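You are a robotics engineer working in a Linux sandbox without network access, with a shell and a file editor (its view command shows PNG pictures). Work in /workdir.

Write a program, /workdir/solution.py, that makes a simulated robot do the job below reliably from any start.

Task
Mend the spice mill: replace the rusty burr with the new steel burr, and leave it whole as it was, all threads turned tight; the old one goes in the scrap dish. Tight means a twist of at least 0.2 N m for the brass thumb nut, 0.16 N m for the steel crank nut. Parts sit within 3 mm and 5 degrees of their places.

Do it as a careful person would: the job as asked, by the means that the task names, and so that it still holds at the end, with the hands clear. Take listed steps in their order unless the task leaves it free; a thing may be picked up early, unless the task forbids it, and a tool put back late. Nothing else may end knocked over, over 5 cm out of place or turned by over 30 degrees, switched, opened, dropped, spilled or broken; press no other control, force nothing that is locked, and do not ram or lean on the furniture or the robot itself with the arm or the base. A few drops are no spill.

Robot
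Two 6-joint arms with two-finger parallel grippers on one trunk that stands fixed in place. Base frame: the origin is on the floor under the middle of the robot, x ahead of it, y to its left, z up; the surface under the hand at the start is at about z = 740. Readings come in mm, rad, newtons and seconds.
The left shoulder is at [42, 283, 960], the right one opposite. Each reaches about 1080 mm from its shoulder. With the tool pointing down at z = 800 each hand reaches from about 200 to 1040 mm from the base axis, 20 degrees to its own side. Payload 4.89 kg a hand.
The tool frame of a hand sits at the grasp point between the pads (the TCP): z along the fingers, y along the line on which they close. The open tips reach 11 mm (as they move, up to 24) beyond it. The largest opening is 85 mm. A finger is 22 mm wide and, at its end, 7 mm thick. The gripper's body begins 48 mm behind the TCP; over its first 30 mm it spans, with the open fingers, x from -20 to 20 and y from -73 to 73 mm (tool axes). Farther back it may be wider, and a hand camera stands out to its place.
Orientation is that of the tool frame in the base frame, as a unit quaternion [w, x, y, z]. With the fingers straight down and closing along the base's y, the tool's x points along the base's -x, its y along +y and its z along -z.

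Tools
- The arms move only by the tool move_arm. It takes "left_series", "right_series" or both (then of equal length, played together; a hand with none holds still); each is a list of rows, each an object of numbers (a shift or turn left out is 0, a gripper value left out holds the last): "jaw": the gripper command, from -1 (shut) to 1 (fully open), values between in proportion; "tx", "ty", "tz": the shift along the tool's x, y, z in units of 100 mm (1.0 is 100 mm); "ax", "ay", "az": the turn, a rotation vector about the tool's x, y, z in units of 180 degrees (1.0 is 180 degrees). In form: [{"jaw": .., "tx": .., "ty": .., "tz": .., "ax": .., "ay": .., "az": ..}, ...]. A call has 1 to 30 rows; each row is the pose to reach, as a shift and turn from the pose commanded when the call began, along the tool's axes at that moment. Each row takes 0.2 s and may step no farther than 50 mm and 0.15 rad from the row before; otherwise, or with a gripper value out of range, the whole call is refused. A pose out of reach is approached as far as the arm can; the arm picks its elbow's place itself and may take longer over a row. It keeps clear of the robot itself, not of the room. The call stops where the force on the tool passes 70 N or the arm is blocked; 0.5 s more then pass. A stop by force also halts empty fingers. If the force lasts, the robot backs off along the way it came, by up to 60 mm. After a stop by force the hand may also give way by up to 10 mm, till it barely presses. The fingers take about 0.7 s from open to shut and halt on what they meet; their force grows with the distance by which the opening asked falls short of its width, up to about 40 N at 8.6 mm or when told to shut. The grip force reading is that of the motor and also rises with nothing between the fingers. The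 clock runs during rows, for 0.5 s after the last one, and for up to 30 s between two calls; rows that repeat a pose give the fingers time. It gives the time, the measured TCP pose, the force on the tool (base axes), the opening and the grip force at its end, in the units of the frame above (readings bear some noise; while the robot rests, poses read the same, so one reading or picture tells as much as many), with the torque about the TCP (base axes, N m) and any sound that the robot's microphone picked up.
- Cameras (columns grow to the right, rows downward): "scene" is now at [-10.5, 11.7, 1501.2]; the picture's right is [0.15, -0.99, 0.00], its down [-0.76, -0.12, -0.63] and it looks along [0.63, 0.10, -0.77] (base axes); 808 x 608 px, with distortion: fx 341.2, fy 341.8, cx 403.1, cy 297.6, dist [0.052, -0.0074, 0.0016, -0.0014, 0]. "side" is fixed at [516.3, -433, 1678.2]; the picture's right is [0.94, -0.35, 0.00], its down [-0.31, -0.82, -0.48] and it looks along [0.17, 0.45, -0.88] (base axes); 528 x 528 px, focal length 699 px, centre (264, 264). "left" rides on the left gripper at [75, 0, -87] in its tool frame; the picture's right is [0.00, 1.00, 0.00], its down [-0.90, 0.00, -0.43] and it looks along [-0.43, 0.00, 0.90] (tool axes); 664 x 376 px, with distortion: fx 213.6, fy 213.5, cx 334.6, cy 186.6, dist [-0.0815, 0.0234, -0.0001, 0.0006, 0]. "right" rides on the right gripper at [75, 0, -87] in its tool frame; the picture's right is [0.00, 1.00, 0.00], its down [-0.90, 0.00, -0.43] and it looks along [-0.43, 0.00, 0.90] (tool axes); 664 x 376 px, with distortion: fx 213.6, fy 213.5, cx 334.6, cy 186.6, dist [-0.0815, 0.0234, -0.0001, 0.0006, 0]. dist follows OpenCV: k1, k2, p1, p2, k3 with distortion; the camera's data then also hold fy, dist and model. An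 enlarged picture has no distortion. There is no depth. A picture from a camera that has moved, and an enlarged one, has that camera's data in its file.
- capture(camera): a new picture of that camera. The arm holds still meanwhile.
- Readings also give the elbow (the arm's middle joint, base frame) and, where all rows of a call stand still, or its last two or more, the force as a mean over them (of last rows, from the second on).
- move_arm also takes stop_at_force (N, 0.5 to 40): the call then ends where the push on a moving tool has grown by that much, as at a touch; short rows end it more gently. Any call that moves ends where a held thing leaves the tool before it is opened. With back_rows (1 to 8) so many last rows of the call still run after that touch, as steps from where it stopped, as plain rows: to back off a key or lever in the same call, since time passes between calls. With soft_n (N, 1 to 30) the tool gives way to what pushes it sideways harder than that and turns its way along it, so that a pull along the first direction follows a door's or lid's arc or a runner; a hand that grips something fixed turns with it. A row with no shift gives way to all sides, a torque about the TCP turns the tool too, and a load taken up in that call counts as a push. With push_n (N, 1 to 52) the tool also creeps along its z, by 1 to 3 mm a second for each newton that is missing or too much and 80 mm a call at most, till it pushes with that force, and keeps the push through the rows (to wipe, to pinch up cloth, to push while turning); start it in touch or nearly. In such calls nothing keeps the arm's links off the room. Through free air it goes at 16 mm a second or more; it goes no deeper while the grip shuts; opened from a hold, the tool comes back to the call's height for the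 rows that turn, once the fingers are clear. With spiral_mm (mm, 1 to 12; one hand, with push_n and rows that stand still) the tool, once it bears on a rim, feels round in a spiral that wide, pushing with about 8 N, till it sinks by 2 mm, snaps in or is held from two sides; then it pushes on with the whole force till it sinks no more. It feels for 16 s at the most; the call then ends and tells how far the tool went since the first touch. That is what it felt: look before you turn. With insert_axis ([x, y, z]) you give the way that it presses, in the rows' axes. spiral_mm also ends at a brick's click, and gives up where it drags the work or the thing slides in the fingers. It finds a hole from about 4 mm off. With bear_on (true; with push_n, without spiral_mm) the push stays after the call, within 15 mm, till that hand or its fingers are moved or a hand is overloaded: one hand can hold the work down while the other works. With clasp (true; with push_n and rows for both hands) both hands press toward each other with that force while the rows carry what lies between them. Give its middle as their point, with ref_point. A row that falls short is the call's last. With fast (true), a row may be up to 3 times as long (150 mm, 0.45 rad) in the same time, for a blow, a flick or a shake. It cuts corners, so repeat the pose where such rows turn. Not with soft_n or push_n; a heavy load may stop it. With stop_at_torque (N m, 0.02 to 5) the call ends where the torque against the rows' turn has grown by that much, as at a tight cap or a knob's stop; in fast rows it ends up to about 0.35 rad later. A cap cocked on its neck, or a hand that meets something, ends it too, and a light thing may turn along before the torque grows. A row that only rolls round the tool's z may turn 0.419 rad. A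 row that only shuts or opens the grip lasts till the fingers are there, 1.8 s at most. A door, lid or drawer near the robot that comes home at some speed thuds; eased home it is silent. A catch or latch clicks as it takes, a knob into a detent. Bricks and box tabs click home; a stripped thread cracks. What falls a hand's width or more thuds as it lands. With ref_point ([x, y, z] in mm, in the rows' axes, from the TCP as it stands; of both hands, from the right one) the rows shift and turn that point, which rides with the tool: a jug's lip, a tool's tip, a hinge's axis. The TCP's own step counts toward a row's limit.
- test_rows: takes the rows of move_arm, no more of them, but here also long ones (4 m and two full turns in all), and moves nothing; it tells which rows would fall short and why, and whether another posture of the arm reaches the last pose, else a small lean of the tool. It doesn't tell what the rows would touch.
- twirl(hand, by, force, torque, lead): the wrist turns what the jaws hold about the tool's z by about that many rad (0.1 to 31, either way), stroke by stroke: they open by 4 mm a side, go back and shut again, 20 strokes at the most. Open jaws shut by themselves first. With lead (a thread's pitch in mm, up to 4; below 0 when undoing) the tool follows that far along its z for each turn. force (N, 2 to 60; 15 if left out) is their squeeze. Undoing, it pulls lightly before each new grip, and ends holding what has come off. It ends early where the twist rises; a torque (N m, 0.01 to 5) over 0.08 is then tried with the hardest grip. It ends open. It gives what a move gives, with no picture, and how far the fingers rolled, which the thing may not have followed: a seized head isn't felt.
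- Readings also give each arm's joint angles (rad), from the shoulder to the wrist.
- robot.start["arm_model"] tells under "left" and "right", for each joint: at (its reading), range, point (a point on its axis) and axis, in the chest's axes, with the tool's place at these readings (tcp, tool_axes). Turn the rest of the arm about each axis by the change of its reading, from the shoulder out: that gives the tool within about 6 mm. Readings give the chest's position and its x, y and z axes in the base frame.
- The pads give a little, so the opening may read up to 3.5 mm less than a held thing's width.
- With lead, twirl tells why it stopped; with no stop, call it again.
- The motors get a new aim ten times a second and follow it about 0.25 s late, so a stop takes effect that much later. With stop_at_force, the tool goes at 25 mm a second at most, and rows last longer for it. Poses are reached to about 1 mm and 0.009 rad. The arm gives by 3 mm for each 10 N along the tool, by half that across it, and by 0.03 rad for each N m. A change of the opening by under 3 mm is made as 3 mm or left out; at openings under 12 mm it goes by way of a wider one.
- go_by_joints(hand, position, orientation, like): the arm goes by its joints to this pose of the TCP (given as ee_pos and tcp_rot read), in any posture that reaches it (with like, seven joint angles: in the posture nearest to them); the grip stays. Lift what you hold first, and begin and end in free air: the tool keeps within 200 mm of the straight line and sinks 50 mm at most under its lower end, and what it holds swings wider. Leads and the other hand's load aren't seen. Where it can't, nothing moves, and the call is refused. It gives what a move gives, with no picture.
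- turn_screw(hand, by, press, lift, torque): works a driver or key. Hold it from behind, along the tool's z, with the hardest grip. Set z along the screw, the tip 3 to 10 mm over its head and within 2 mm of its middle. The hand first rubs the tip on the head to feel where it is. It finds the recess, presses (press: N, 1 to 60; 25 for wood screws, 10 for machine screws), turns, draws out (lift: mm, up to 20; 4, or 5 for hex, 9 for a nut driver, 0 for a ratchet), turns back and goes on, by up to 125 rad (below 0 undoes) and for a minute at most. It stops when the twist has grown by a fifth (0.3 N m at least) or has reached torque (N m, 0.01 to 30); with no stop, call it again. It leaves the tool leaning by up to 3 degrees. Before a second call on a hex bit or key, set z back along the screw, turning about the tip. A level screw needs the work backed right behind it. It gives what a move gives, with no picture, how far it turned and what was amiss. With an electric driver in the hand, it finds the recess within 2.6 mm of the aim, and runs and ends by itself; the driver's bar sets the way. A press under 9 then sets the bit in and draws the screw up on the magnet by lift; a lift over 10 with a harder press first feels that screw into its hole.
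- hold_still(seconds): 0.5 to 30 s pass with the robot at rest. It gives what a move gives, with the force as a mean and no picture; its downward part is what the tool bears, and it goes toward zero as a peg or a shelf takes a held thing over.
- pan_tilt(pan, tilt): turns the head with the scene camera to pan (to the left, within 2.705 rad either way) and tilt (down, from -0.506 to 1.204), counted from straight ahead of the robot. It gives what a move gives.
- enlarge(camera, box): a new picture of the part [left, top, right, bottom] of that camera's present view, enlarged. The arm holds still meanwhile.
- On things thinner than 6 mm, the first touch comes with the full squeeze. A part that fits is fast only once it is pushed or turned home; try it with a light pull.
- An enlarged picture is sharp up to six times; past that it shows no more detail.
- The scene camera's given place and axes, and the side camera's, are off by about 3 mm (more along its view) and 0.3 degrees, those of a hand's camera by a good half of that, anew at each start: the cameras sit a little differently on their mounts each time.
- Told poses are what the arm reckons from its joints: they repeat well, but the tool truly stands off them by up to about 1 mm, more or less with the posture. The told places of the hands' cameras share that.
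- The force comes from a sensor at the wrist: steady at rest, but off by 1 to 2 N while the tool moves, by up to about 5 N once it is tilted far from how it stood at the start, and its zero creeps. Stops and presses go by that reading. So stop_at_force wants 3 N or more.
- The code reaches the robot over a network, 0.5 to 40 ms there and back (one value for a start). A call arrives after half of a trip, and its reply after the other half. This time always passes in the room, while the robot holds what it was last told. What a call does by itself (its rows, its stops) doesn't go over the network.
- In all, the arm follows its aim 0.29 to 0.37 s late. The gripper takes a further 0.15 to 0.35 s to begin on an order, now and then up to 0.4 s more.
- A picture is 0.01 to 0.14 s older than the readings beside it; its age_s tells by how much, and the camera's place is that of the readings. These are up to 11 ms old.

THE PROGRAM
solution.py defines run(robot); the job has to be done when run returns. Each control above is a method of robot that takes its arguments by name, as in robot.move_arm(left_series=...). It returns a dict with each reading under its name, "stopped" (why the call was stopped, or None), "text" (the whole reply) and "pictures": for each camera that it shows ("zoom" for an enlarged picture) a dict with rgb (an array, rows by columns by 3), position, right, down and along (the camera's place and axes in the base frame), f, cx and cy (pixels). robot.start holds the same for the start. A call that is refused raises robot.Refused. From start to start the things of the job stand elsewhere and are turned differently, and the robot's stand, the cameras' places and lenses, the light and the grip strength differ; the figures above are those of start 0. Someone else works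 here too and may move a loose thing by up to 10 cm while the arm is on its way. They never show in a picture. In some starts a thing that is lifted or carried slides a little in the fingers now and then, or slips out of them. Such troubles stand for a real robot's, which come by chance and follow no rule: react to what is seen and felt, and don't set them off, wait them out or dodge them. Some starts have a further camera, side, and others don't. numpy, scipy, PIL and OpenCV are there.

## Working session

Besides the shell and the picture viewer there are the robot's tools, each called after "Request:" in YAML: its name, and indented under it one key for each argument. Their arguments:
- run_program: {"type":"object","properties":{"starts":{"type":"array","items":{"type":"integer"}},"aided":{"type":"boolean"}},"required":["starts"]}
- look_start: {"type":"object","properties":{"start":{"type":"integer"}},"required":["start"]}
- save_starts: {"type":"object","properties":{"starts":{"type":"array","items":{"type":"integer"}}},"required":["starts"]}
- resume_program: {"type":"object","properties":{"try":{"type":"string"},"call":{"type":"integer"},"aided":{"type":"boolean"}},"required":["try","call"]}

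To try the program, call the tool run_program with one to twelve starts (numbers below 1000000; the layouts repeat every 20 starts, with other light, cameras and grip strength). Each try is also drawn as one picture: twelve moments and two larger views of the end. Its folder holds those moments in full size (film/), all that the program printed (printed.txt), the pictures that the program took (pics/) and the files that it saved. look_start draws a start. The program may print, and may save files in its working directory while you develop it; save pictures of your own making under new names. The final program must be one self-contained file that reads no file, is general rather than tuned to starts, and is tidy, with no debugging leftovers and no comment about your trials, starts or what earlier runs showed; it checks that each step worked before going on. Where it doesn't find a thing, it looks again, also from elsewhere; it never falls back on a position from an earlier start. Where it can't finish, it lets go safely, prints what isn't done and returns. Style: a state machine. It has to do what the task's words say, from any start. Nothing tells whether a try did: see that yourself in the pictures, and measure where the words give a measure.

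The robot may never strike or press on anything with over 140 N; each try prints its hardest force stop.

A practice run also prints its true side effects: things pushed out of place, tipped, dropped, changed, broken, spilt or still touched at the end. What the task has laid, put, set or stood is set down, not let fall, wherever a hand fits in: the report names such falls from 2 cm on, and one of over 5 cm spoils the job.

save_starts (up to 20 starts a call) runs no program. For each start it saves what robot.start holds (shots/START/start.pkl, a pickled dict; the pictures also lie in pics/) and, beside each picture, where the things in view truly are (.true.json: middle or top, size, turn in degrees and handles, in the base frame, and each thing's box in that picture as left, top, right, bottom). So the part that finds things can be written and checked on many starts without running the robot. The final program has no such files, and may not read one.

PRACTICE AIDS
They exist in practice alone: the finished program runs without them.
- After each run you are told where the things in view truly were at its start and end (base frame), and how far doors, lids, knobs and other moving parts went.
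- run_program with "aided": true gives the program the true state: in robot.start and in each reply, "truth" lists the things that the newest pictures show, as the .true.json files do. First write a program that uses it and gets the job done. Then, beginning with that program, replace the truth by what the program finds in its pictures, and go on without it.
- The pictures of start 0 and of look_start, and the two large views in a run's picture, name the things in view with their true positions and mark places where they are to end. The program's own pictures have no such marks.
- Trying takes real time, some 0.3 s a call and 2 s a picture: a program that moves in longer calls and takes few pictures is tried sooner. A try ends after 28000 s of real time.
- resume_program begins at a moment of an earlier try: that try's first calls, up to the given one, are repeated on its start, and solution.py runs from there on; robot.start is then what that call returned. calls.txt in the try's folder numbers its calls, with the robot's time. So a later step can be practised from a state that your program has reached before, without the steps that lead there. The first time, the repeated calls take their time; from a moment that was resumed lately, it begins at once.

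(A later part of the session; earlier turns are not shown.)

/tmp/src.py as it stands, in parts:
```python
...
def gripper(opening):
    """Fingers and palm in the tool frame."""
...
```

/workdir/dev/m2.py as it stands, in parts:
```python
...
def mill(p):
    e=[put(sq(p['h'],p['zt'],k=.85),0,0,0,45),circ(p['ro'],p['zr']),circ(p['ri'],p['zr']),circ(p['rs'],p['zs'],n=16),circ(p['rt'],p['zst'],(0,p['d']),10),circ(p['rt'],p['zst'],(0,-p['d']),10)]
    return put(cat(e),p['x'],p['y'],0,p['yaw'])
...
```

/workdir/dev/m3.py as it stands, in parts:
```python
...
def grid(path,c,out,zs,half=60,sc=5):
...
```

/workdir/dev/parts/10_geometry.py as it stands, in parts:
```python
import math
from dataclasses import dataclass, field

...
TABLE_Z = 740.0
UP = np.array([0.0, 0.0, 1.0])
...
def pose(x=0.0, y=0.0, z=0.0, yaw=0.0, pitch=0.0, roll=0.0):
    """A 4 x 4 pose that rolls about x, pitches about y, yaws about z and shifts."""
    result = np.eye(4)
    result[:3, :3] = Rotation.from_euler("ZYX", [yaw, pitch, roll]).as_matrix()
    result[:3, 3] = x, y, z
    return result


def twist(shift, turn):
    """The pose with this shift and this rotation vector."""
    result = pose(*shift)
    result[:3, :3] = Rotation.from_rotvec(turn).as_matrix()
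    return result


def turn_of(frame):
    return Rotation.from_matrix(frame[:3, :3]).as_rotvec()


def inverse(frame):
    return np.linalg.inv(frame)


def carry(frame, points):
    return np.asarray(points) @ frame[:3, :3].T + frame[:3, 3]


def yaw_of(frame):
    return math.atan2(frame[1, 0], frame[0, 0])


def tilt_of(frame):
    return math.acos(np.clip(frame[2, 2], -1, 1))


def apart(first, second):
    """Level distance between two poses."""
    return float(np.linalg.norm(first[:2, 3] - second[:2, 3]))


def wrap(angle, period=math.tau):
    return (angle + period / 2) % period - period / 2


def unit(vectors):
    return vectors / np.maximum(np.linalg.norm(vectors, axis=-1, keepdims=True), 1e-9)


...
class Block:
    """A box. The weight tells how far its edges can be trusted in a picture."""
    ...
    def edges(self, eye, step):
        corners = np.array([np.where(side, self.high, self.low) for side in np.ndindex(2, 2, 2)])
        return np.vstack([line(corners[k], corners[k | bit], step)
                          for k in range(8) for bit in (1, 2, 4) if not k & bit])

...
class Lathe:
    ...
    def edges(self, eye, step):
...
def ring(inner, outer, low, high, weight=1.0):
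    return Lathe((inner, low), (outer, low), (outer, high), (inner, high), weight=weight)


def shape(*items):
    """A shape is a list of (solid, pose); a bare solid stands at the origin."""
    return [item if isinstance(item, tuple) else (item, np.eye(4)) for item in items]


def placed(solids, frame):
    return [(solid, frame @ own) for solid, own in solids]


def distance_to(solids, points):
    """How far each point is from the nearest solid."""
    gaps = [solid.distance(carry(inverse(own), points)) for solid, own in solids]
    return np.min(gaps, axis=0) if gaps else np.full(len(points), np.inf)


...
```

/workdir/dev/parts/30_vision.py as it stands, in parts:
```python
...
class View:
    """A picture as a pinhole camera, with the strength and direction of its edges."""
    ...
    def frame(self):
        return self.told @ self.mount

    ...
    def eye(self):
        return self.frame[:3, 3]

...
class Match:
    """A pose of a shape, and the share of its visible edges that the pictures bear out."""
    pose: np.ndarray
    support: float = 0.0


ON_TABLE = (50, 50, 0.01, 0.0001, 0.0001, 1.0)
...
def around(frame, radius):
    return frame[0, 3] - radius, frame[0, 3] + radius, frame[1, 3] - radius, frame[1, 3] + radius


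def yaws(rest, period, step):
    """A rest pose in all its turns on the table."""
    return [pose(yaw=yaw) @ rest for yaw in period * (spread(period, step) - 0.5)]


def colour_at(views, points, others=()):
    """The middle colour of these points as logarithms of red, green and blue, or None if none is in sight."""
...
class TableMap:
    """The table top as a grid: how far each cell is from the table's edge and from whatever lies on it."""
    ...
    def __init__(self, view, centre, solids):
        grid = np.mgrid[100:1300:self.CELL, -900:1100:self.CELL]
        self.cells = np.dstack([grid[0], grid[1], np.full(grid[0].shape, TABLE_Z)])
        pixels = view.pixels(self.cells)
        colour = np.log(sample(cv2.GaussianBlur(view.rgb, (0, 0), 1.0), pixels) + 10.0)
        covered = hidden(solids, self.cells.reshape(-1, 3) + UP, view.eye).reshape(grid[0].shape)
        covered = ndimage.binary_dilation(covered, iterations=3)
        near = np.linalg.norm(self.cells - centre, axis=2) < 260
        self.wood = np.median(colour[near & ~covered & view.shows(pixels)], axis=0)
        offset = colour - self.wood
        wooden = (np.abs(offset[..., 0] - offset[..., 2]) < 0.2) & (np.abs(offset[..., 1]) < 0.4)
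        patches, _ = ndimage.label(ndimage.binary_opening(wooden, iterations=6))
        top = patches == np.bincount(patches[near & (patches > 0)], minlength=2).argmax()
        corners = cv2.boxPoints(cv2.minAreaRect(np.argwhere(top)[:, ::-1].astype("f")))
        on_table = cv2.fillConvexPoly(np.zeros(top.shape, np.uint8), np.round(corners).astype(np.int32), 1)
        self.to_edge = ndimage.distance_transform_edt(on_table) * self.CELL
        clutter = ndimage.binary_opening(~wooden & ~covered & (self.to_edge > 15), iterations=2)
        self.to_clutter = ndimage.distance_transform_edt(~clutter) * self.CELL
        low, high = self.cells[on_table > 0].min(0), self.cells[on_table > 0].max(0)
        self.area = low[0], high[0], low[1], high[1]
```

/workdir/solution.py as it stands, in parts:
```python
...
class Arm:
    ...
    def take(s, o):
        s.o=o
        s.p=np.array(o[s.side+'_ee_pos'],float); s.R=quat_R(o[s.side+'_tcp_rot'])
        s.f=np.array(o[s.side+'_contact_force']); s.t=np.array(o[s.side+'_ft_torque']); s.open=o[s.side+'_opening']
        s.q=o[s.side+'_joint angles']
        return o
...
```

View /workdir/view/a.png

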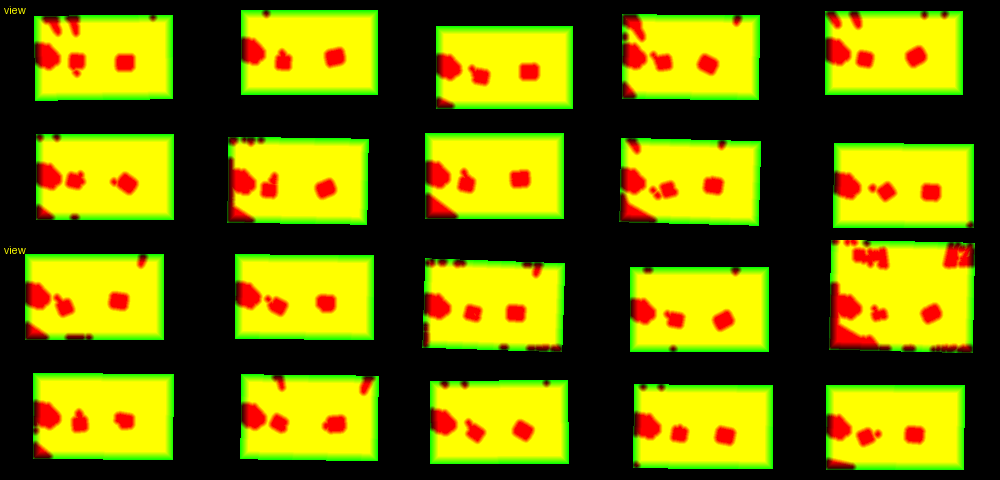

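```bash
cd /workdir; python3 - <<'E'
p='dev/parts/30_vision.py'; s=open(p).read()
s=s.replace('''        patches, _ = ndimage.label(ndimage.binary_opening(wooden, iterations=6))
        top = patches == np.bincount(patches[near & (patches > 0)], minlength=2).argmax()
''','''        patches, _ = ndimage.label(ndimage.binary_opening(wooden & ~covered, np.ones((15, 15))))
        top = np.isin(patches, patches[near & (patches > 0)]) | (near & covered)
''')
open(p,'w').write(s)
E
cat > dev/parts/40_arm.py <<'E'


# ---------------------------------------------------------------- the arms

class Setback(Exception):
    """A step didn't work and may be tried again."""


class Slipped(Setback):
    """The held part has left the fingers."""


class Impasse(Exception):
    """The job can't go on."""


DOWN = pose(pitch=math.pi)
WRIST_LIMIT = 2.85
LENS = np.array([75.0, 0.0, -87.0])
HAND_BACK = shape(Block((38, 97), 24, (-112, -70)), *[ring(0, 45, z - 30, z) for z in (-80, -140, -200, -260)])


def pointing_down(point, yaw):
    return pose(*point, yaw) @ DOWN


def raised(frame, height):
    return pose(z=height) @ frame


def backed(tool, distance):
    return tool @ pose(z=-distance)


def points_on(solids, step=9.0):
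    """Points all over the edges of placed solids."""
    return np.vstack([carry(own, solid.edges(1e4 * UP, step)[:, :3]) for solid, own in solids])


def jaw_for(opening):
    return float(np.clip(opening / 42.5 - 1, -1, 1))


class Arm:
    """One arm with its gripper and camera. `aim` is the commanded tool pose, `at` the measured one."""

    def __init__(self, robot, side):
        self.robot, self.side = robot, side
        self.outboard = 1 if side == "left" else -1
        self.base = np.add(robot.start["chest position"], robot.start["arm_model"][side]["point"][0])
        self.camera = robot.start["pictures"][side]
        self.mount = np.eye(4)
        self.calibrated = False
        self.read(robot.start)
        self.aim = self.at

    def read(self, reply):
        w, x, y, z = reply[self.side + "_tcp_rot"]
        self.at = twist(reply[self.side + "_ee_pos"], Rotation.from_quat([x, y, z, w]).as_rotvec())
        self.force = np.array(reply[self.side + "_contact_force"])
        self.torque = np.array(reply[self.side + "_ft_torque"])
        self.opening = reply[self.side + "_opening"]

    # Reach

    def wrist(self, point, along):
        """For a tool at this point and direction: the wrist's axes at no roll, and the arm's stretch."""
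        centre = point - 242 * along - self.base
        radius = max(math.hypot(centre[0], centre[1]), 134)
        heading = math.atan2(centre[1], centre[0]) + self.outboard * math.asin(133 / radius)
        left = np.array([-math.sin(heading), math.cos(heading), 0])
        outward = unit(np.cross(along, left))
        stretch = np.linalg.norm(centre + self.outboard * 133 * left - 100 * outward)
        return outward, np.cross(outward, along), stretch

    def roll_of(self, tool):
        outward, sideways, _ = self.wrist(tool[:3, 3], tool[:3, 2])
        return math.atan2(-tool[:3, 0] @ sideways, -tool[:3, 0] @ outward)

    def rolled(self, point, roll, along=-UP):
        """The tool pose at this point and direction, with the wrist rolled by this much."""
        point = np.asarray(point, float)
        outward, sideways, _ = self.wrist(point, along)
        x = -math.cos(roll) * outward - math.sin(roll) * sideways
        tool = pose(*point)
        tool[:3, :3] = np.column_stack([x, np.cross(along, x), along])
        return tool

    def reaches(self, *tools):
        return all(190 < self.wrist(tool[:3, 3], tool[:3, 2])[2] < 795 and abs(self.roll_of(tool)) < WRIST_LIMIT
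                   and np.linalg.norm((backed(tool, 242)[:3, 3] - self.base)[:2]) > 250 for tool in tools)

    def way(self, start, end, step, turn):
        """Poses on the straight line between two, which never roll the wrist through its stop."""
        rolls = self.roll_of(start), self.roll_of(end)

        def between(share):
            mix = (1 - share) * start + share * end
            return self.rolled(mix[:3, 3], (1 - share) * rolls[0] + share * rolls[1], unit(mix[:3, 2]))

        probes = [between(share) for share in np.linspace(0, 1, 9)]
        angle = 8 * max(np.linalg.norm(turn_of(inverse(a) @ b)) for a, b in zip(probes, probes[1:]))
        count = math.ceil(max(np.linalg.norm(end[:3, 3] - start[:3, 3]) / step, angle / turn, 1))
        return [between(k / count) for k in range(1, count + 1)]

    # Moving

    def play(self, rows, end=None, **options):
        """Runs rows that lead to the end pose. Returns why they were stopped, or None."""
        reply = self.robot.move_arm(**{self.side + "_series": rows}, **options)
        self.read(reply)
        stop = reply["stopped"]
        self.aim = self.at if stop or "push_n" in options else self.aim if end is None else end
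        if stop and "left the tool" in stop:
            raise Slipped(stop)
        return stop

    def follow(self, tools, opening=None, **options):
        """Goes through these poses, one for each row."""
        while tools:
            rows = []
            for tool in tools[:30]:
                change = inverse(self.aim) @ tool
                turn = turn_of(change)
                if rows and np.linalg.norm(turn) > 2.6:
                    break
                rows.append(dict(zip(("tx", "ty", "tz", "ax", "ay", "az"),
                                     map(float, [*change[:3, 3] / 100, *turn / math.pi]))))
                if opening is not None:
                    rows[-1]["jaw"] = jaw_for(opening)
            stop = self.play(rows, tools[len(rows) - 1], **options)
            if stop:
                return stop
            tools = tools[len(rows):]
        return None

    def move(self, *corners, opening=None, step=45.0, brisk=False):
        """Goes through free air by these corners."""
        tools, start = [], self.aim
        for corner in corners:
            if np.abs(corner - start).max() > 1e-3:
                tools += self.way(start, corner, *((55.0, 0.36) if brisk else (step, 0.13))) + [corner]
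                start = corner
        stop = self.follow(tools or [start], opening, **({"fast": True} if brisk else {}))
        miss = np.linalg.norm(self.at[:3, 3] - start[:3, 3])
        if stop or miss > 6:
            raise Setback(f"the {self.side} arm didn't get there: {stop or f'{miss:.0f} mm short'}")

    def feel(self, goal, force=4.0):
        """Goes slowly to the goal or to a touch. Tells whether it touched."""
        return bool(self.follow(self.way(self.aim, goal, 5.0, 0.05), stop_at_force=force))

    def grip(self, opening):
        self.play([{"jaw": jaw_for(opening)}])

    def turn(self, angle, rise=0.0, opening=None, rate=0.41, **options):
        """Sets the fingers, then rolls the tool, counterclockwise as seen from behind it."""
        count = math.ceil(abs(angle) / rate)
        rows = [] if opening is None else [{"jaw": jaw_for(opening)}]
        rows += [{"az": -angle * k / count / math.pi, "tz": -rise * k / count / 100} for k in range(1, count + 1)]
        return self.play(rows, self.aim @ pose(z=-rise, yaw=-angle), **options)

    def spiral(self, width):
        self.play([{}] * 3, push_n=6, spiral_mm=width)

    # Looking

    def look(self, target=None, zoom=1.0, held=()):
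        """A picture of the hand's camera, enlarged about the target. `held` is in the tool frame."""
        if target is None:
            picture = self.robot.capture(camera=self.side)["pictures"][self.side]
        else:
            x, y, z = carry(inverse(self.at), target) - LENS
            depth = max(0.902 * z - 0.431 * x, 20)
            size = np.array(self.camera["rgb"].shape[1::-1])
            middle = self.camera["f"] * np.array([y, -0.902 * x - 0.431 * z]) / depth
            half = size / zoom / 2
            middle = np.clip(middle + [self.camera["cx"], self.camera["cy"]], half, size - half)
            box = [int(value) for value in (*(middle - half), *(middle + half))]
            picture = self.robot.enlarge(camera=self.side, box=box)["pictures"]["zoom"]
        return View(picture, self.mount, placed([*gripper(self.opening), *held], self.at))
E
cat > dev/parts/50_world.py <<'E'


# ---------------------------------------------------------------- what is known of the table

FLAT = pose(z=TABLE_Z)
UPRIGHT = math.radians(35)


@dataclass(eq=False)
class Part:
    """A part of the mill. It is on the mill, in a hand, or loose at `pose`."""
    name: str
    solids: list
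    seat: np.ndarray            # its pose on the mill
    height: float
    radius: float               # of the room that it takes on the table
    grip_z: float               # height of the TCP over its foot
    grip_width: float
    period: float = 0.0         # the turn after which it fits again; 0 if it is round
    turns: float = 0.0          # about how many turns of thread hold it
    rests: list = field(default_factory=list)
    on_mill: bool = True
    pose: np.ndarray = None
    in_hand: np.ndarray = None  # its pose in the tool frame


def burr(name, **state):
    lying = pose(z=19.3, pitch=math.radians(98))
    leaning = pose(z=5.5, pitch=math.radians(17))
    rests = [*yaws(pose(), math.pi / 2, 0.5), *yaws(pose(z=8), math.pi / 2, 0.5),
             *yaws(leaning, math.tau, 0.5), *yaws(lying, math.tau, 0.15)]
    return Part(name, BURR, pose(z=PLATE_TOP), 77, 20, 66, 19, math.pi / 2, rests=rests, **state)


class World:
    """Where the mill, its parts and the things around it are."""

    def __init__(self):
        self.steel_nut = Part("steel crank nut", STEEL_NUT, pose(z=180), 14, 14, 26, 27.5, turns=7.3, rests=[pose()])
        self.brass_nuts = [Part("brass thumb nut", BRASS_NUT, pose(0, y, 105), 16, 13, 26, 26, turns=6.4, rests=[pose()])
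                           for y in (STUD_Y, -STUD_Y)]
        self.crank = Part("crank", CRANK, pose(z=168.6), 36, 91, 25.5, 31, math.tau,
                          rests=yaws(pose(), math.tau, 0.1))
        self.hopper = Part("hopper", HOPPER, pose(z=PLATE_TOP), 63, 94, 71, 30, math.pi,
                           rests=yaws(pose(), math.pi, 0.1))
        self.old_burr = burr("rusty burr")
        self.new_burr = burr("steel burr", on_mill=False)
        self.parts = [self.steel_nut, *self.brass_nuts, self.crank, self.hopper, self.old_burr, self.new_burr]
        self.mill = self.dish = self.board = self.leaflet = self.table = None

    def pose_of(self, part):
        return self.mill @ part.seat if part.on_mill else part.pose

    def assembly(self, *without):
        """The mill with the parts that are on it, in its own frame."""
        return MILL + [solid for part in self.parts if part.on_mill and part not in without
                       for solid in placed(part.solids, part.seat)]

    def surroundings(self, *without):
        """All known solids other than the mill's."""
        things = [(DISH, self.dish), (BOARD, self.board), (LEAFLET, self.leaflet),
                  *[(part.solids, part.pose) for part in self.parts if not part.on_mill and part not in without]]
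        return [solid for solids, at in things if at is not None and not any(solids is other for other in without)
                for solid in placed(solids, at)]

    def solids(self, *without):
        return placed(self.assembly(*without), self.mill) + self.surroundings(*without)

    def clearance(self, points, *without):
        """The least distance of the points from all known things."""
        return float(distance_to(self.solids(*without), points).min())

    def free_places(self, part, arms):
        """Poses on bare table where the part could wait, the handiest first."""
        table = self.table
        cells = table.cells[::3, ::3].reshape(-1, 3)
        to_edge, to_clutter = (grid[::3, ::3].ravel() for grid in (table.to_edge, table.to_clutter))
        room = np.minimum(to_clutter, distance_to(self.solids(part), cells + 4 * UP))
        to_mill = np.linalg.norm(cells - self.mill[:3, 3], axis=1)
        wanted = min(part.radius, 60) + 65
        cost = to_mill + 3 * np.maximum(170 - to_edge, 0) + 5 * np.maximum(wanted - room, 0)
        cost += 4 * np.maximum(min(part.radius, 60) + 195 - to_mill, 0)
        possible = (room > min(part.radius, 60) + 15) & (to_edge > 60)
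        for index in np.flatnonzero(possible)[np.argsort(cost[possible])]:
            if all(arm.reaches(arm.rolled(cells[index] + z * UP, 0)) for arm in arms for z in (20, 330)):
                yield pose(*cells[index])
E
cat > dev/parts/60_job.py <<'E'


# ---------------------------------------------------------------- the job

class State(Enum):
    SURVEY = auto()
    NEXT_STEP = auto()
    FIND = auto()
    UNSCREW = auto()
    PICK = auto()
    STAND_UP = auto()
    SET_DOWN = auto()
    FIT_IN = auto()
    SCREW_ON = auto()
    RECOVER = auto()
    CHECK = auto()
    GIVE_UP = auto()
    DONE = auto()


class Goal(Enum):
    TABLE = "set aside"
    DISH = "put in the scrap dish"
    MILL = "fitted to the mill"


PITCH = 1.0
STROKE = 2 * 2.75
TIGHT = 0.3
TRIES = 6
IN_HAND = (1.5, 0.3, 3.0, 0.005, 0.05, 0.02)
LOOSE = (50, 50, 3.0, 0.05, 0.05, 1.0)


class Job:
    """Takes the mill apart, swaps the burr and builds the mill up again in the leaflet's order."""

    def __init__(self, robot):
        self.robot = robot
        self.world = world = World()
        self.arms = Arm(robot, "left"), Arm(robot, "right")
        self.arm = self.arms[0]
        outer = [world.steel_nut, world.crank, *world.brass_nuts, world.hopper]
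        self.steps = [*[(part, Goal.TABLE) for part in outer], (world.old_burr, Goal.DISH),
                      *[(part, Goal.MILL) for part in (world.new_burr, *reversed(outer))]]
        self.part, self.goal = self.steps[0]
        self.setbacks = 0
        self.trouble = ""

    def run(self):
        state = State.SURVEY
        while state is not State.DONE:
            try:
                state = getattr(self, state.name.lower())()
            except (Setback, self.robot.Refused) as setback:
                self.trouble = str(setback)
                self.setbacks += 1
                print(f"{self.part.name}: {setback}")
                state = (State.DONE if state is State.GIVE_UP else
                         State.RECOVER if self.setbacks <= TRIES else State.GIVE_UP)
            except Impasse as impasse:
                self.trouble = str(impasse)
                state = State.DONE if state is State.GIVE_UP else State.GIVE_UP

    # Getting about

    def held(self):
        """The solids in the hand, in the tool frame."""
        return [] if self.part.in_hand is None else placed(self.part.solids, self.part.in_hand)

    def hand_points(self, opening, held=()):
        return points_on([*gripper(opening), *HAND_BACK, *held])

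    def travel(self, goal, opening=None):
        """Takes the hand to the goal, going no higher than the things on the way demand."""
        arm, held = self.arm, self.held()
        points = self.hand_points(max(arm.opening, opening or 0), held)[::3]
        solids = self.world.solids(self.part) if held else self.world.solids()
        height = max(arm.aim[2, 3], goal[2, 3])
        while True:
            corners = [raised(tool, height - tool[2, 3]) for tool in (arm.aim, goal)]
            swept = np.vstack([carry(tool, points) for tool in arm.way(*corners, 35.0, 0.4)])
            swept = swept[swept[:, 2] < TABLE_Z + 290]
            if height > TABLE_Z + 330 or not len(swept) or distance_to(solids, swept).min() > 14:
                break
            height += 25
        if height - goal[2, 3] > 40:
            arm.move(*corners, opening=opening, brisk=not held)
            arm.move(goal, step=30.0)
        else:
            arm.move(*corners, goal, opening=opening, brisk=not held)

    def park(self, arm):
        """Takes an empty hand up and out of the way."""
        rest = arm.rolled([430, arm.outboard * 600, TABLE_Z + 380], 0)
        arm.move(raised(arm.aim, max(TABLE_Z + 330 - arm.aim[2, 3], 0)), rest, brisk=True)

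    def use(self, arm):
        if arm is not self.arm:
            self.park(self.arm)
            self.arm = arm
        if not arm.calibrated and arm.reaches(arm.rolled(carry(self.world.mill, 280 * UP), 0)):
            self.calibrate()

    def arm_for(self, *points):
        """The first arm that reaches all these points from above, or None."""
        for arm in self.arms:
            if arm.reaches(*[arm.rolled(point, 0) for point in points]):
                return arm
        return None

    # Finding the mill and the things around it

    def views_around(self, point, height, zoom, rolls=(-1.2, 1.2)):
        """Pictures of a point from several sides, with the hand this high over it."""
        arm, views = self.arm, []
        inward = unit((arm.base - point) * [1, 1, 0])
        for roll in sorted(rolls, key=lambda roll: abs(roll - arm.roll_of(arm.aim))):
            tools = (arm.rolled(point + (height + lift) * UP + shift * inward, roll)
                     for lift in (0, 60, 120) for shift in (0, -60, 60, 120, 200))
            points = self.hand_points(arm.opening, self.held())[::3]
            tool = next((tool for tool in tools
                         if arm.reaches(tool) and self.world.clearance(carry(tool, points)) > 20), None)
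            if tool is not None:
                self.travel(tool)
                views.append(arm.look(point if zoom > 1 else None, zoom, self.held()))
        return views

    def calibrate(self):
        """Works out how the hand's camera sits on its mount, from pictures all round the mill."""
        arm, world, views = self.arm, self.world, []
        for roll, side, height in ((-2.3, 0, 265), (-0.8, 35, 300), (0.8, -35, 300), (2.3, 0, 265)):
            tool = arm.rolled(carry(world.mill, height * UP), roll) @ pose(y=side)
            if arm.reaches(tool):
                self.travel(tool, 85)
                views.append(arm.look(carry(world.mill, 130 * UP), 1.5))
        match = fit(world.assembly(), world.mill, views, 7, mount=arm.mount)
        if match.support < 0.45:
            arm.mount[:] = np.eye(4)
            raise Setback("the mill isn't where it was seen")
        world.mill = match.pose
        arm.calibrated = True
        return views

    def sight_mill(self, view):
        """Updates the mill's pose from a picture, or searches for it. Tells whether it had stayed put."""
        world = self.world
        match = fit(world.assembly(), world.mill, [view], 4)
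        if match.support > 0.45:
            stayed = apart(match.pose, world.mill) < 6
            world.mill = match.pose
            return stayed
        self.search_mill()
        return False

    def search_mill(self):
        world = self.world
        self.arm.move(raised(self.arm.aim, max(TABLE_Z + 330 - self.arm.aim[2, 3], 0)))
        for radius, rolls in ((130, (-1.2, 1.2)), (300, (0, 2.4, -2.4))):
            views = self.views_around(world.mill[:3, 3], 370, 1, rolls)
            rests = yaws(FLAT @ pose(yaw=yaw_of(world.mill)), math.pi, 0.13)
            for match in search(world.assembly(), rests, views, around(world.mill, radius), 8)[:1]:
                if match.support > 0.36:
                    world.mill = match.pose
                    return
        raise Impasse("the mill can't be found")

    def search_flat(self, solids, views, area, is_colour):
        """Finds the dish or the board by outline and colour."""
        world = self.world
        others = world.solids(solids)
        inside = np.array([(x, y, 6.0) for x in (-35, -18, 18, 35) for y in (-25, 0, 25)])
        for match in search(solids, yaws(FLAT, math.pi, 0.15), views, area, 8, others, count=10):
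            colour = colour_at(views, carry(match.pose, inside), others)
            if match.support > 0.25 and colour is not None and is_colour(colour - world.table.wood):
                return match.pose
        return None

    def survey(self):
        world, robot = self.world, self.robot
        pictures = robot.start["pictures"]
        scene = View(pictures["scene"])
        views = [scene] + [View(pictures[arm.side], arm.mount, placed(gripper(arm.opening), arm.at))
                           for arm in self.arms]
        body = world.assembly(world.crank, world.old_burr)
        world.mill = search(body, yaws(FLAT, math.pi, 0.13), views, (250, 850, -400, 550), 10)[0].pose
        turns = yaws(pose(z=TABLE_Z) @ world.crank.seat, math.tau, 0.08)
        crank = search(CRANK, turns, views, around(world.mill, 2), 4)[0]
        world.crank.seat = world.crank.seat @ pose(yaw=yaw_of(inverse(world.mill) @ crank.pose))
        world.leaflet = search(LEAFLET, yaws(FLAT @ pose(yaw=-math.pi / 2), 2.0, 0.07), views,
                               (550, 1250, -450, 650), 14, world.solids())[0].pose
        world.table = TableMap(scene, world.mill[:3, 3], world.solids())
        world.dish = self.search_flat(DISH, views, world.table.area, lambda c: c.min() > 0 and c[2] - c[0] > 0.3)
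        world.board = self.search_flat(BOARD, views, world.table.area, lambda c: c[0] < -0.3 and c[2] - c[0] > 0.7)
        self.park(self.arms[1])
        views = self.calibrate()
        self.sight_crank(views)
        for part in (world.old_burr, world.new_burr):
            part.seat = part.seat @ pose(yaw=yaw_of(world.crank.seat))
        self.locate(world.new_burr)
        return State.FIND

    def sight_crank(self, views):
        world, crank = self.world, self.world.crank
        match = fit(CRANK, world.pose_of(crank), views, 6, (0.5, 0.5, 0.5, 0.01, 0.01, 1), world.solids(crank))
        if match.support < 0.4:
            raise Setback("the crank isn't seen on the mill")
        crank.seat = pose(z=crank.seat[2, 3], yaw=yaw_of(inverse(world.mill) @ match.pose))

    # Finding loose parts

    def middle_of(self, part, at):
        return carry(at, part.height / 2 * UP)

    def examine(self, part, guess):
        """Looks closely at the place of a guess. Tells whether the part is there, and notes its pose."""
        world = self.world
        middle = self.middle_of(part, guess)
        views = self.views_around(middle, part.height / 2 + 75, 2.2 if part.radius < 50 else 1.5, (-1.4, 0, 1.4))
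        rests = [FLAT @ rest for rest in part.rests]
        matches = [fit(part.solids, guess, views, 5, LOOSE, world.solids(part)),
                   *search(part.solids, rests, views, around(guess, 25), 2, world.solids(part), LOOSE)]
        best = max(matches, key=lambda match: match.support)
        if best.support < 0.45:
            return False
        part.pose = best.pose
        return True

    def locate(self, part):
        """Searches for a loose part, first where it is likeliest and then all over the table."""
        world = self.world
        centre = next(at for at in (part.pose, world.board, world.mill) if at is not None)
        part.pose = None
        x0, x1, y0, y1 = world.table.area
        sweep = [pose(x, y) for y in np.arange(y0 + 170, y1, 300) for x in (x0 + 150, x0 + 450)]
        for place in [centre, *sorted(sweep, key=lambda place: apart(place, centre))]:
            point = np.array([*place[:2, 3], TABLE_Z])
            views = self.views_around(point, 270, 1.5, (-1.4, 0, 1.4))
            rests = [FLAT @ rest for rest in part.rests]
            for match in search(part.solids, rests, views, around(place, 170), 4, world.solids(part), LOOSE)[:2]:
                if match.support > 0.3 and self.examine(part, match.pose):
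                    return
        raise Impasse(f"the {part.name} can't be found")

    # Steps

    def next_step(self):
        self.steps.pop(0)
        self.setbacks = 0
        if not self.steps:
            return State.CHECK
        self.part, self.goal = self.steps[0]
        return State.FIND

    def grasp_for(self, part):
        """The best grasp of an upright part from above, in its own frame."""
        arm, world = self.arm, self.world
        at = world.pose_of(part)
        if part is world.crank:
            turns = [side + off for side in (math.pi, 0) for off in (0, 0.3, -0.3)]
        elif part.period:
            turns = np.arange(0, math.tau, math.pi / 8)
        else:
            turns = np.arange(0, math.tau, math.pi / 8) - yaw_of(at)
        points = self.hand_points(part.grip_width + 16)[::2]
        options = []
        for turn in turns:
            grasp = pointing_down(part.grip_z * UP, turn)
            tool = at @ grasp
            if arm.reaches(tool, backed(tool, 50)):
                room = world.clearance(carry(tool, points), part)
                skew = abs(wrap(turn, math.pi)) if part.radius > 50 else abs(wrap(turn, math.pi / 2)) * bool(part.period)
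                options.append((min(room, 25) - 20 * skew - 2 * abs(arm.roll_of(tool)), room, grasp))
        if not options or max(options, key=lambda option: option[0])[1] < 1.5:
            raise Setback("there is no room to grasp it")
        return max(options, key=lambda option: option[0])[2]

    def find(self):
        """Chooses the arm, and brings its open hand over the part as it is now seen."""
        world, part = self.world, self.part
        if not part.on_mill and part.pose is None:
            self.locate(part)
        at = world.pose_of(part)
        points = [carry(at, part.grip_z * UP), carry(at, part.grip_z * UP) + 100 * UP]
        ends = {Goal.TABLE: [], Goal.MILL: [carry(world.mill, 280 * UP)], Goal.DISH: [carry(world.dish, 120 * UP)]}
        arm = self.arm_for(*points, *ends[self.goal]) or self.arm_for(*points)
        if arm is None:
            raise Impasse(f"the {part.name} is out of reach")
        self.use(arm)
        if tilt_of(at) > UPRIGHT:
            return State.STAND_UP
        self.grasp = self.grasp_for(part)
        if part.on_mill and part.turns:
            self.grasp = inverse(at) @ arm.rolled(points[0], -STROKE / 2)
        self.travel(backed(at @ self.grasp, 55), part.grip_width + (10 if part.on_mill and part.turns else 16))
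        view = arm.look(carry(at, part.height * 0.7 * UP), 1.6 if part.on_mill or part.radius > 50 else 2.5)
        if part.on_mill:
            if not self.sight_mill(view):
                return State.FIND
            return State.UNSCREW if part.turns else State.PICK
        play = ON_TABLE if tilt_of(at) < 0.05 else (3, 3, 0.5, 0.01, 0.01, 0.1)
        match = fit(part.solids, at, [view], 4, play, world.solids(part))
        if match.support < 0.4:
            self.locate(part)
            return State.FIND
        part.pose = match.pose
        return State.PICK

    def reach_down(self):
        """Lowers the open hand to the grasp."""
        arm = self.arm
        tool = self.world.pose_of(self.part) @ self.grasp
        arm.move(backed(tool, 35))
        if arm.feel(tool, 6) and np.linalg.norm(arm.at[:3, 3] - tool[:3, 3]) > 3:
            raise Setback("the fingers touched something on the way down")

    def take_hold(self):
        """Notes how the part sits in the shut fingers."""
        arm, world, part = self.arm, self.world, self.part
        if abs(arm.opening - part.grip_width) > 3.5:
            raise Setback(f"the fingers shut to {arm.opening:.0f} mm, not on the part")
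        part.in_hand = inverse(arm.at) @ world.pose_of(part)
        part.in_hand[1, 3] = 0
        self.came_from_mill, part.on_mill, part.pose = part.on_mill, False, None

    def lift_off(self):
        """Draws the held part clear of what it stood on."""
        arm, part = self.arm, self.part
        peg = (SPINDLE_TOP if abs(part.seat[1, 3]) < 1 else PLATE_TOP + 15) - part.seat[2, 3]
        arm.move(raised(arm.aim, peg + 16 if self.came_from_mill else 30), step=20.0)
        if abs(arm.opening - part.grip_width) > 3.5:
            raise Slipped("the fingers are empty")
        return State.FIT_IN if self.goal is Goal.MILL else State.SET_DOWN

    def pick(self):
        self.reach_down()
        self.arm.grip(0)
        self.take_hold()
        return self.lift_off()

    def unscrew(self):
        arm, part = self.arm, self.part
        self.reach_down()
        slack = arm.force[2]
        for stroke in range(1, 16):
            arm.turn(STROKE, PITCH * STROKE / math.tau, opening=0)
            if abs(arm.opening - part.grip_width) > 3.5:
                raise Setback(f"the fingers shut to {arm.opening:.0f} mm, not on the nut")
            if stroke * STROKE / math.tau > part.turns - 1.0:
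                before = arm.aim
                height = arm.at[2, 3]
                arm.feel(raised(before, 2), 4)
                if arm.at[2, 3] - height > 1.0 and arm.force[2] - slack > -2.5 and not arm.feel(raised(before, 6), 4):
                    self.take_hold()
                    part.in_hand = inverse(pointing_down(part.grip_z * UP, 0))
                    return self.lift_off()
                arm.move(before)
            arm.turn(-STROKE, opening=part.grip_width + 9)
        raise Setback("it doesn't come off its thread")

    def stand_up(self):
        raise Impasse("the part lies on its side")

    def sight_held(self, view):
        """Updates how the part sits in the hand from a picture."""
        arm, part = self.arm, self.part
        screens, view.screens = view.screens, placed(gripper(arm.opening), arm.at)
        match = fit(part.solids, arm.at @ part.in_hand, [view], 4, IN_HAND, axes=arm.at[:3, :3])
        if match.support > 0.4:
            part.in_hand = inverse(arm.at) @ match.pose
        view.screens = placed([*gripper(arm.opening), *self.held()], arm.at)

    def tools_for(self, target, turns):
        """Reachable tool poses that bring the held part to the target in one of these turns, least roll first."""
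        arm = self.arm
        tools = [target @ pose(yaw=turn) @ inverse(self.part.in_hand) for turn in turns]
        return sorted((tool for tool in tools if arm.reaches(tool, raised(tool, 60))),
                      key=lambda tool: abs(arm.roll_of(tool) - 0.5 * arm.roll_of(arm.aim)))

    def place_for(self, part):
        """The tool pose that sets the held part on the table or in the dish, with room around it."""
        world = self.world
        own = points_on(self.held())
        hand = self.hand_points(part.grip_width + 16)[::2]
        places = [raised(world.dish, 4)] if self.goal is Goal.DISH else world.free_places(part, [self.arm])
        for place in islice(places, 40):
            if part is world.crank:
                turns = yaw_of(world.mill @ part.seat) + np.array([0, 0.5, -0.5, 1, -1])
            else:
                turns = np.arange(0, math.tau, math.pi / 6)
            options = [(min(world.clearance(carry(tool, np.vstack([hand, own])), part, DISH if self.goal is Goal.DISH else None), 45), -k, tool)
                       for k, tool in enumerate(self.tools_for(place, turns)[:7])]
            if options and max(options)[0] > 20:
                return max(options)[2]
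        raise Setback("there is no room to set it down")

    def let_go(self, rise=55):
        arm, part = self.arm, self.part
        part.pose, part.in_hand = None if part.on_mill else arm.at @ part.in_hand, None
        arm.grip(part.grip_width + 12)
        arm.move(backed(arm.aim, rise))

    def set_down(self):
        arm, world, part = self.arm, self.world, self.part
        tool = self.place_for(part)
        self.travel(raised(tool, 45))
        arm.move(raised(tool, 14), step=16.0)
        if not arm.feel(raised(tool, -12)):
            raise Setback("it didn't touch down")
        if arm.at[2, 3] - tool[2, 3] > 7:
            raise Setback("something is in the way where it should stand")
        self.let_go()
        guess = pose(*part.pose[:2, 3], (tool @ inverse(arm.at) @ arm.at)[2, 3] * 0 + TABLE_Z + 4 * (self.goal is Goal.DISH), yaw_of(part.pose))
        view = arm.look(carry(guess, part.height * 0.7 * UP), 1.6 if part.radius > 50 else 2.5)
        match = fit(part.solids, guess, [view], 5, ON_TABLE, world.solids(part))
        part.pose = match.pose
        if match.support < 0.4:
            self.locate(part)
        return State.NEXT_STEP

    def fit_in(self):
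        """Lines the held part up over its seat and lowers it in by feel."""
        arm, world, part = self.arm, self.world, self.part
        peg = (SPINDLE_TOP if abs(part.seat[1, 3]) < 1 else PLATE_TOP + 15) - part.seat[2, 3]
        if part.turns:
            turns = [yaw_of(inverse(world.mill) @ arm.rolled(world.mill[:3, 3], roll) @ part.in_hand) for roll in (0, 0.5, -0.5)]
        else:
            turns = np.arange(0, math.tau - 0.1, part.period)
        for _ in range(3):
            tools = self.tools_for(world.mill @ part.seat, turns)
            if not tools:
                raise Setback("the wrist can't bring it to its seat this way round")
            turn = yaw_of(inverse(world.mill @ part.seat) @ tools[0] @ part.in_hand)
            self.travel(raised(tools[0], peg + 22))
            view = arm.look(carry(world.mill @ part.seat, (peg + 22) * 0.8 * UP), 1.6, self.held())
            self.sight_held(view)
            if self.sight_mill(view):
                break
        else:
            raise Setback("the mill doesn't stay put")
        tool = world.mill @ part.seat @ pose(yaw=turn) @ inverse(part.in_hand)
        rest = part.turns * PITCH
        arm.move(raised(tool, peg + 6))
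        for attempt in range(6):
            arm.feel(raised(arm.aim, tool[2, 3] + rest - 5 - arm.aim[2, 3]))
            short = arm.at[2, 3] - tool[2, 3] - rest
            if short < 3.5:
                break
            if part.turns or attempt % 2 == 0:
                arm.spiral(4)
            else:
                self.wiggle(0.04 * (attempt + 1))
        else:
            raise Setback(f"it stays {short:.0f} mm over its seat")
        if part.turns:
            return State.SCREW_ON
        part.on_mill = True
        self.let_go(max(55, SPINDLE_TOP + 35 - part.seat[2, 3] - part.grip_z))
        view = arm.look(carry(world.pose_of(part), part.height * 0.7 * UP), 1.6)
        self.sight_mill(view)
        match = fit(part.solids, world.pose_of(part), [view], 4, (1, 1, 3, 0.01, 0.01, 0.2), world.solids(part))
        return State.NEXT_STEP

    def wiggle(self, angle):
        """Rocks the held part about its axis under a light push."""
        rows = [{"az": share * angle / math.pi} for share in (0.33, 0.67, 1, 0.67, 0.33, 0, -0.33, -0.67, -1, -0.67, -0.33, 0)]
        self.arm.play(rows, push_n=4)

    def screw_on(self):
        arm, world, part = self.arm, self.world, self.part
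        loose = part.grip_width + 9
        part.on_mill, part.in_hand = True, None
        arm.grip(loose)
        centre = carry(world.pose_of(part), (part.turns * PITCH + part.grip_z) * UP)
        arm.move(arm.rolled([*arm.at[:2, 3], centre[2]], STROKE / 2), brisk=True)
        arm.grip(part.grip_width - 4)
        arm.turn(-STROKE, push_n=3, stop_at_torque=0.1)
        for stroke in range(14):
            arm.turn(STROKE / 2 - arm.roll_of(arm.aim), opening=loose)
            if arm.turn(-STROKE, -PITCH * STROKE / math.tau, part.grip_width - 4, stop_at_torque=0.08) and self.tighten():
                break
        else:
            raise Setback("it doesn't get tight")
        arm.grip(loose)
        arm.move(backed(arm.aim, 55))
        view = arm.look(carry(world.pose_of(part), part.height * 0.7 * UP), 1.6)
        self.sight_mill(view)
        match = fit(part.solids, world.pose_of(part), [view], 4, (0.5, 0.5, 5, 0.01, 0.01, 0.2), world.solids(part))
        return State.NEXT_STEP

    def tighten(self):
        """Turns the nut with the hardest grip. Tells whether it bore the twist twice over."""
        arm, borne = self.arm, 0
        arm.turn(1.5 - arm.roll_of(arm.aim), opening=self.part.grip_width + 9)
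        for _ in range(3):
            if arm.turn(-1.0, opening=0, rate=0.06, stop_at_torque=TIGHT):
                borne += 1
            if borne == 2:
                return True
            arm.grip(self.part.grip_width + 9)
        return False

    def recover(self):
        raise Impasse(self.trouble)

    def check(self):
        self.park(self.arm)
        print("The mill is mended.")
        return State.DONE

    def give_up(self):
        print(f"Stopped: {self.trouble}")
        for part, goal in self.steps:
            print(f"Not done: {part.name} {goal.value}")
        return State.DONE


def run(robot):
    Job(robot).run()
E
sed -i 's/^from dataclasses import dataclass, field$/from dataclasses import dataclass, field\nfrom enum import Enum, auto\nfrom itertools import islice/' dev/parts/10_geometry.py
cat > dev/debug_tail.py <<'E'


# ======================= DEBUG TAIL (development only)
import time as _time, pickle as _pickle, traceback as _tb, sys as _sys
np.set_printoptions(suppress=True, linewidth=220, precision=2)
_clock = [0.0]; _n = [0]
def _show(T): return 'None' if T is None else '(%.1f %.1f %.1f y%.1f t%.1f)' % (*T[:3, 3], math.degrees(yaw_of(T)), math.degrees(tilt_of(T)))
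def _name(solids):
    for k in ('MILL','BURR','HOPPER','CRANK','STEEL_NUT','BRASS_NUT','DISH','BOARD','LEAFLET'):
        if solids[0][0] is globals()[k][0][0]: return k
_depth = [0]; _log = []
_fit0, _search0 = fit, search
def fit(solids, start, views, *a, **k):
    m = _fit0(solids, start, views, *a, **k)
    if not _depth[0]:
        d = m.pose[:3, 3] - start[:3, 3]
        print('   fit', _name(solids), _show(m.pose), 'sup %.2f' % m.support, 'd', d, 'dyaw %.1f' % math.degrees(wrap(yaw_of(m.pose) - yaw_of(start))), 'pics', [getattr(v, 'n', -1) for v in views])
        _log.append((_name(solids), start, m.pose, m.support, [getattr(v, 'n', -1) for v in views], [v.mount.copy() for v in views]))
    return m
def search(solids, rests, views, *a, **k):
    _depth[0] += 1; t = _time.process_time()
    try: ms = _search0(solids, rests, views, *a, **k)
    finally: _depth[0] -= 1
    print('   search', _name(solids), '%.0fs' % (_time.process_time() - t), ['%s %.2f' % (_show(m.pose), m.support) for m in ms[:3]], 'pics', [getattr(v, 'n', -1) for v in views])
    return ms
_look0, _play0 = Arm.look, Arm.play
def _look(self, *a, **k):
    v = _look0(self, *a, **k); v.n = _n[0]; _looks[_n[0]] = (self.side, self.at.copy(), self.opening); return v
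_looks = {}
def _play(self, rows, end=None, **o):
    try: return _play0(self, rows, end, **o)
    finally:
        if o and 'fast' not in o or end is None or _last[0]['stopped'] or 'tx' not in rows[-1]:
            print('   #%d %.0fs %s' % (_n[0], _clock[0], self.side[0]), 'rows', len(rows), {k[:11]: v for k, v in o.items()} or '', _show(self.at @ DOWN), 'w %.2f' % self.roll_of(self.at), 'F', self.force, 'Tz %.2f' % self.torque[2], 'op', self.opening, (_last[0]['stopped'] or '')[11:75])
Arm.look, Arm.play = _look, _play
_last = [None]
class _Robot:
    def __init__(s, r): s._r = r; s.start = r.start; s.Refused = r.Refused
    def __getattr__(s, k):
        f = getattr(s._r, k)
        def g(**kw):
            _n[0] += 1
            o = f(**kw)
            if 'clock' in o:
                _clock[0] = o['clock']; _last[0] = o
                for l in o['text'].split('\n'):
                    if any(w in l for w in ('sound', 'thud', 'click', 'crack', 'heard')): print('   SOUND', l[:200])
            return o
        return g
_job = [None]
for _s in State:
    if hasattr(Job, _s.name.lower()):
        def _w(f, s):
            def g(self):
                print('== %s %s #%d %.0fs cpu %.0f' % (s.name, self.part.name, _n[0], _clock[0], _time.process_time()))
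                _snap(self, s)
                if s.name in _STOP: return State.DONE
                return f(self)
            return g
        setattr(Job, _s.name.lower(), _w(getattr(Job, _s.name.lower()), _s))
_states = {}
def _snap(job, s):
    w = job.world
    _states[_n[0], s.name] = _pickle.dumps(dict(
        parts=[dict(seat=p.seat, on_mill=p.on_mill, pose=p.pose, in_hand=p.in_hand) for p in w.parts],
        world=dict(mill=w.mill, dish=w.dish, board=w.board, leaflet=w.leaflet),
        arms=[dict(mount=a.mount, calibrated=a.calibrated, aim=a.aim) for a in job.arms], arm=job.arms.index(job.arm),
        steps=[(w.parts.index(p), g.name) for p, g in job.steps], part=w.parts.index(job.part), goal=job.goal.name,
        extra={k: v for k, v in vars(job).items() if isinstance(v, (np.ndarray, bool, int, float, str))}))
_STOP = ()
def run(robot):
    job = Job(_Robot(robot)); t = _time.time()
    try: job.run()
    except Exception: _tb.print_exc(file=_sys.stdout)
    w = job.world
    print('mount', [(a.mount[:3, 3], turn_of(a.mount) * 1000) for a in job.arms])
    print('END real %.0fs sim %.0fs calls %d' % (_time.time() - t, _clock[0], _n[0]), 'mill', _show(w.mill), 'dish', _show(w.dish), 'board', _show(w.board), 'burr', _show(w.new_burr.pose))
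    _pickle.dump(dict(log=_log, looks=_looks, states=_states, table=vars(w.table) if w.table else None), open('debug.pkl', 'wb'))
E
cat > dev/build.sh <<'E'
#!/bin/bash
# build.sh [final | extra python line for the debug tail]
cd /workdir
if [ "$1" == final ]; then cat dev/parts/*.py > solution.py; else cat dev/parts/*.py dev/debug_tail.py > solution.py; echo "$1" >> solution.py; fi
python3 -c "import ast;ast.parse(open('/workdir/solution.py').read())" && wc -l solution.py
E
chmod +x dev/build.sh; dev/build.sh "_STOP=('FIND',)"
```

```text
1357 solution.py
```

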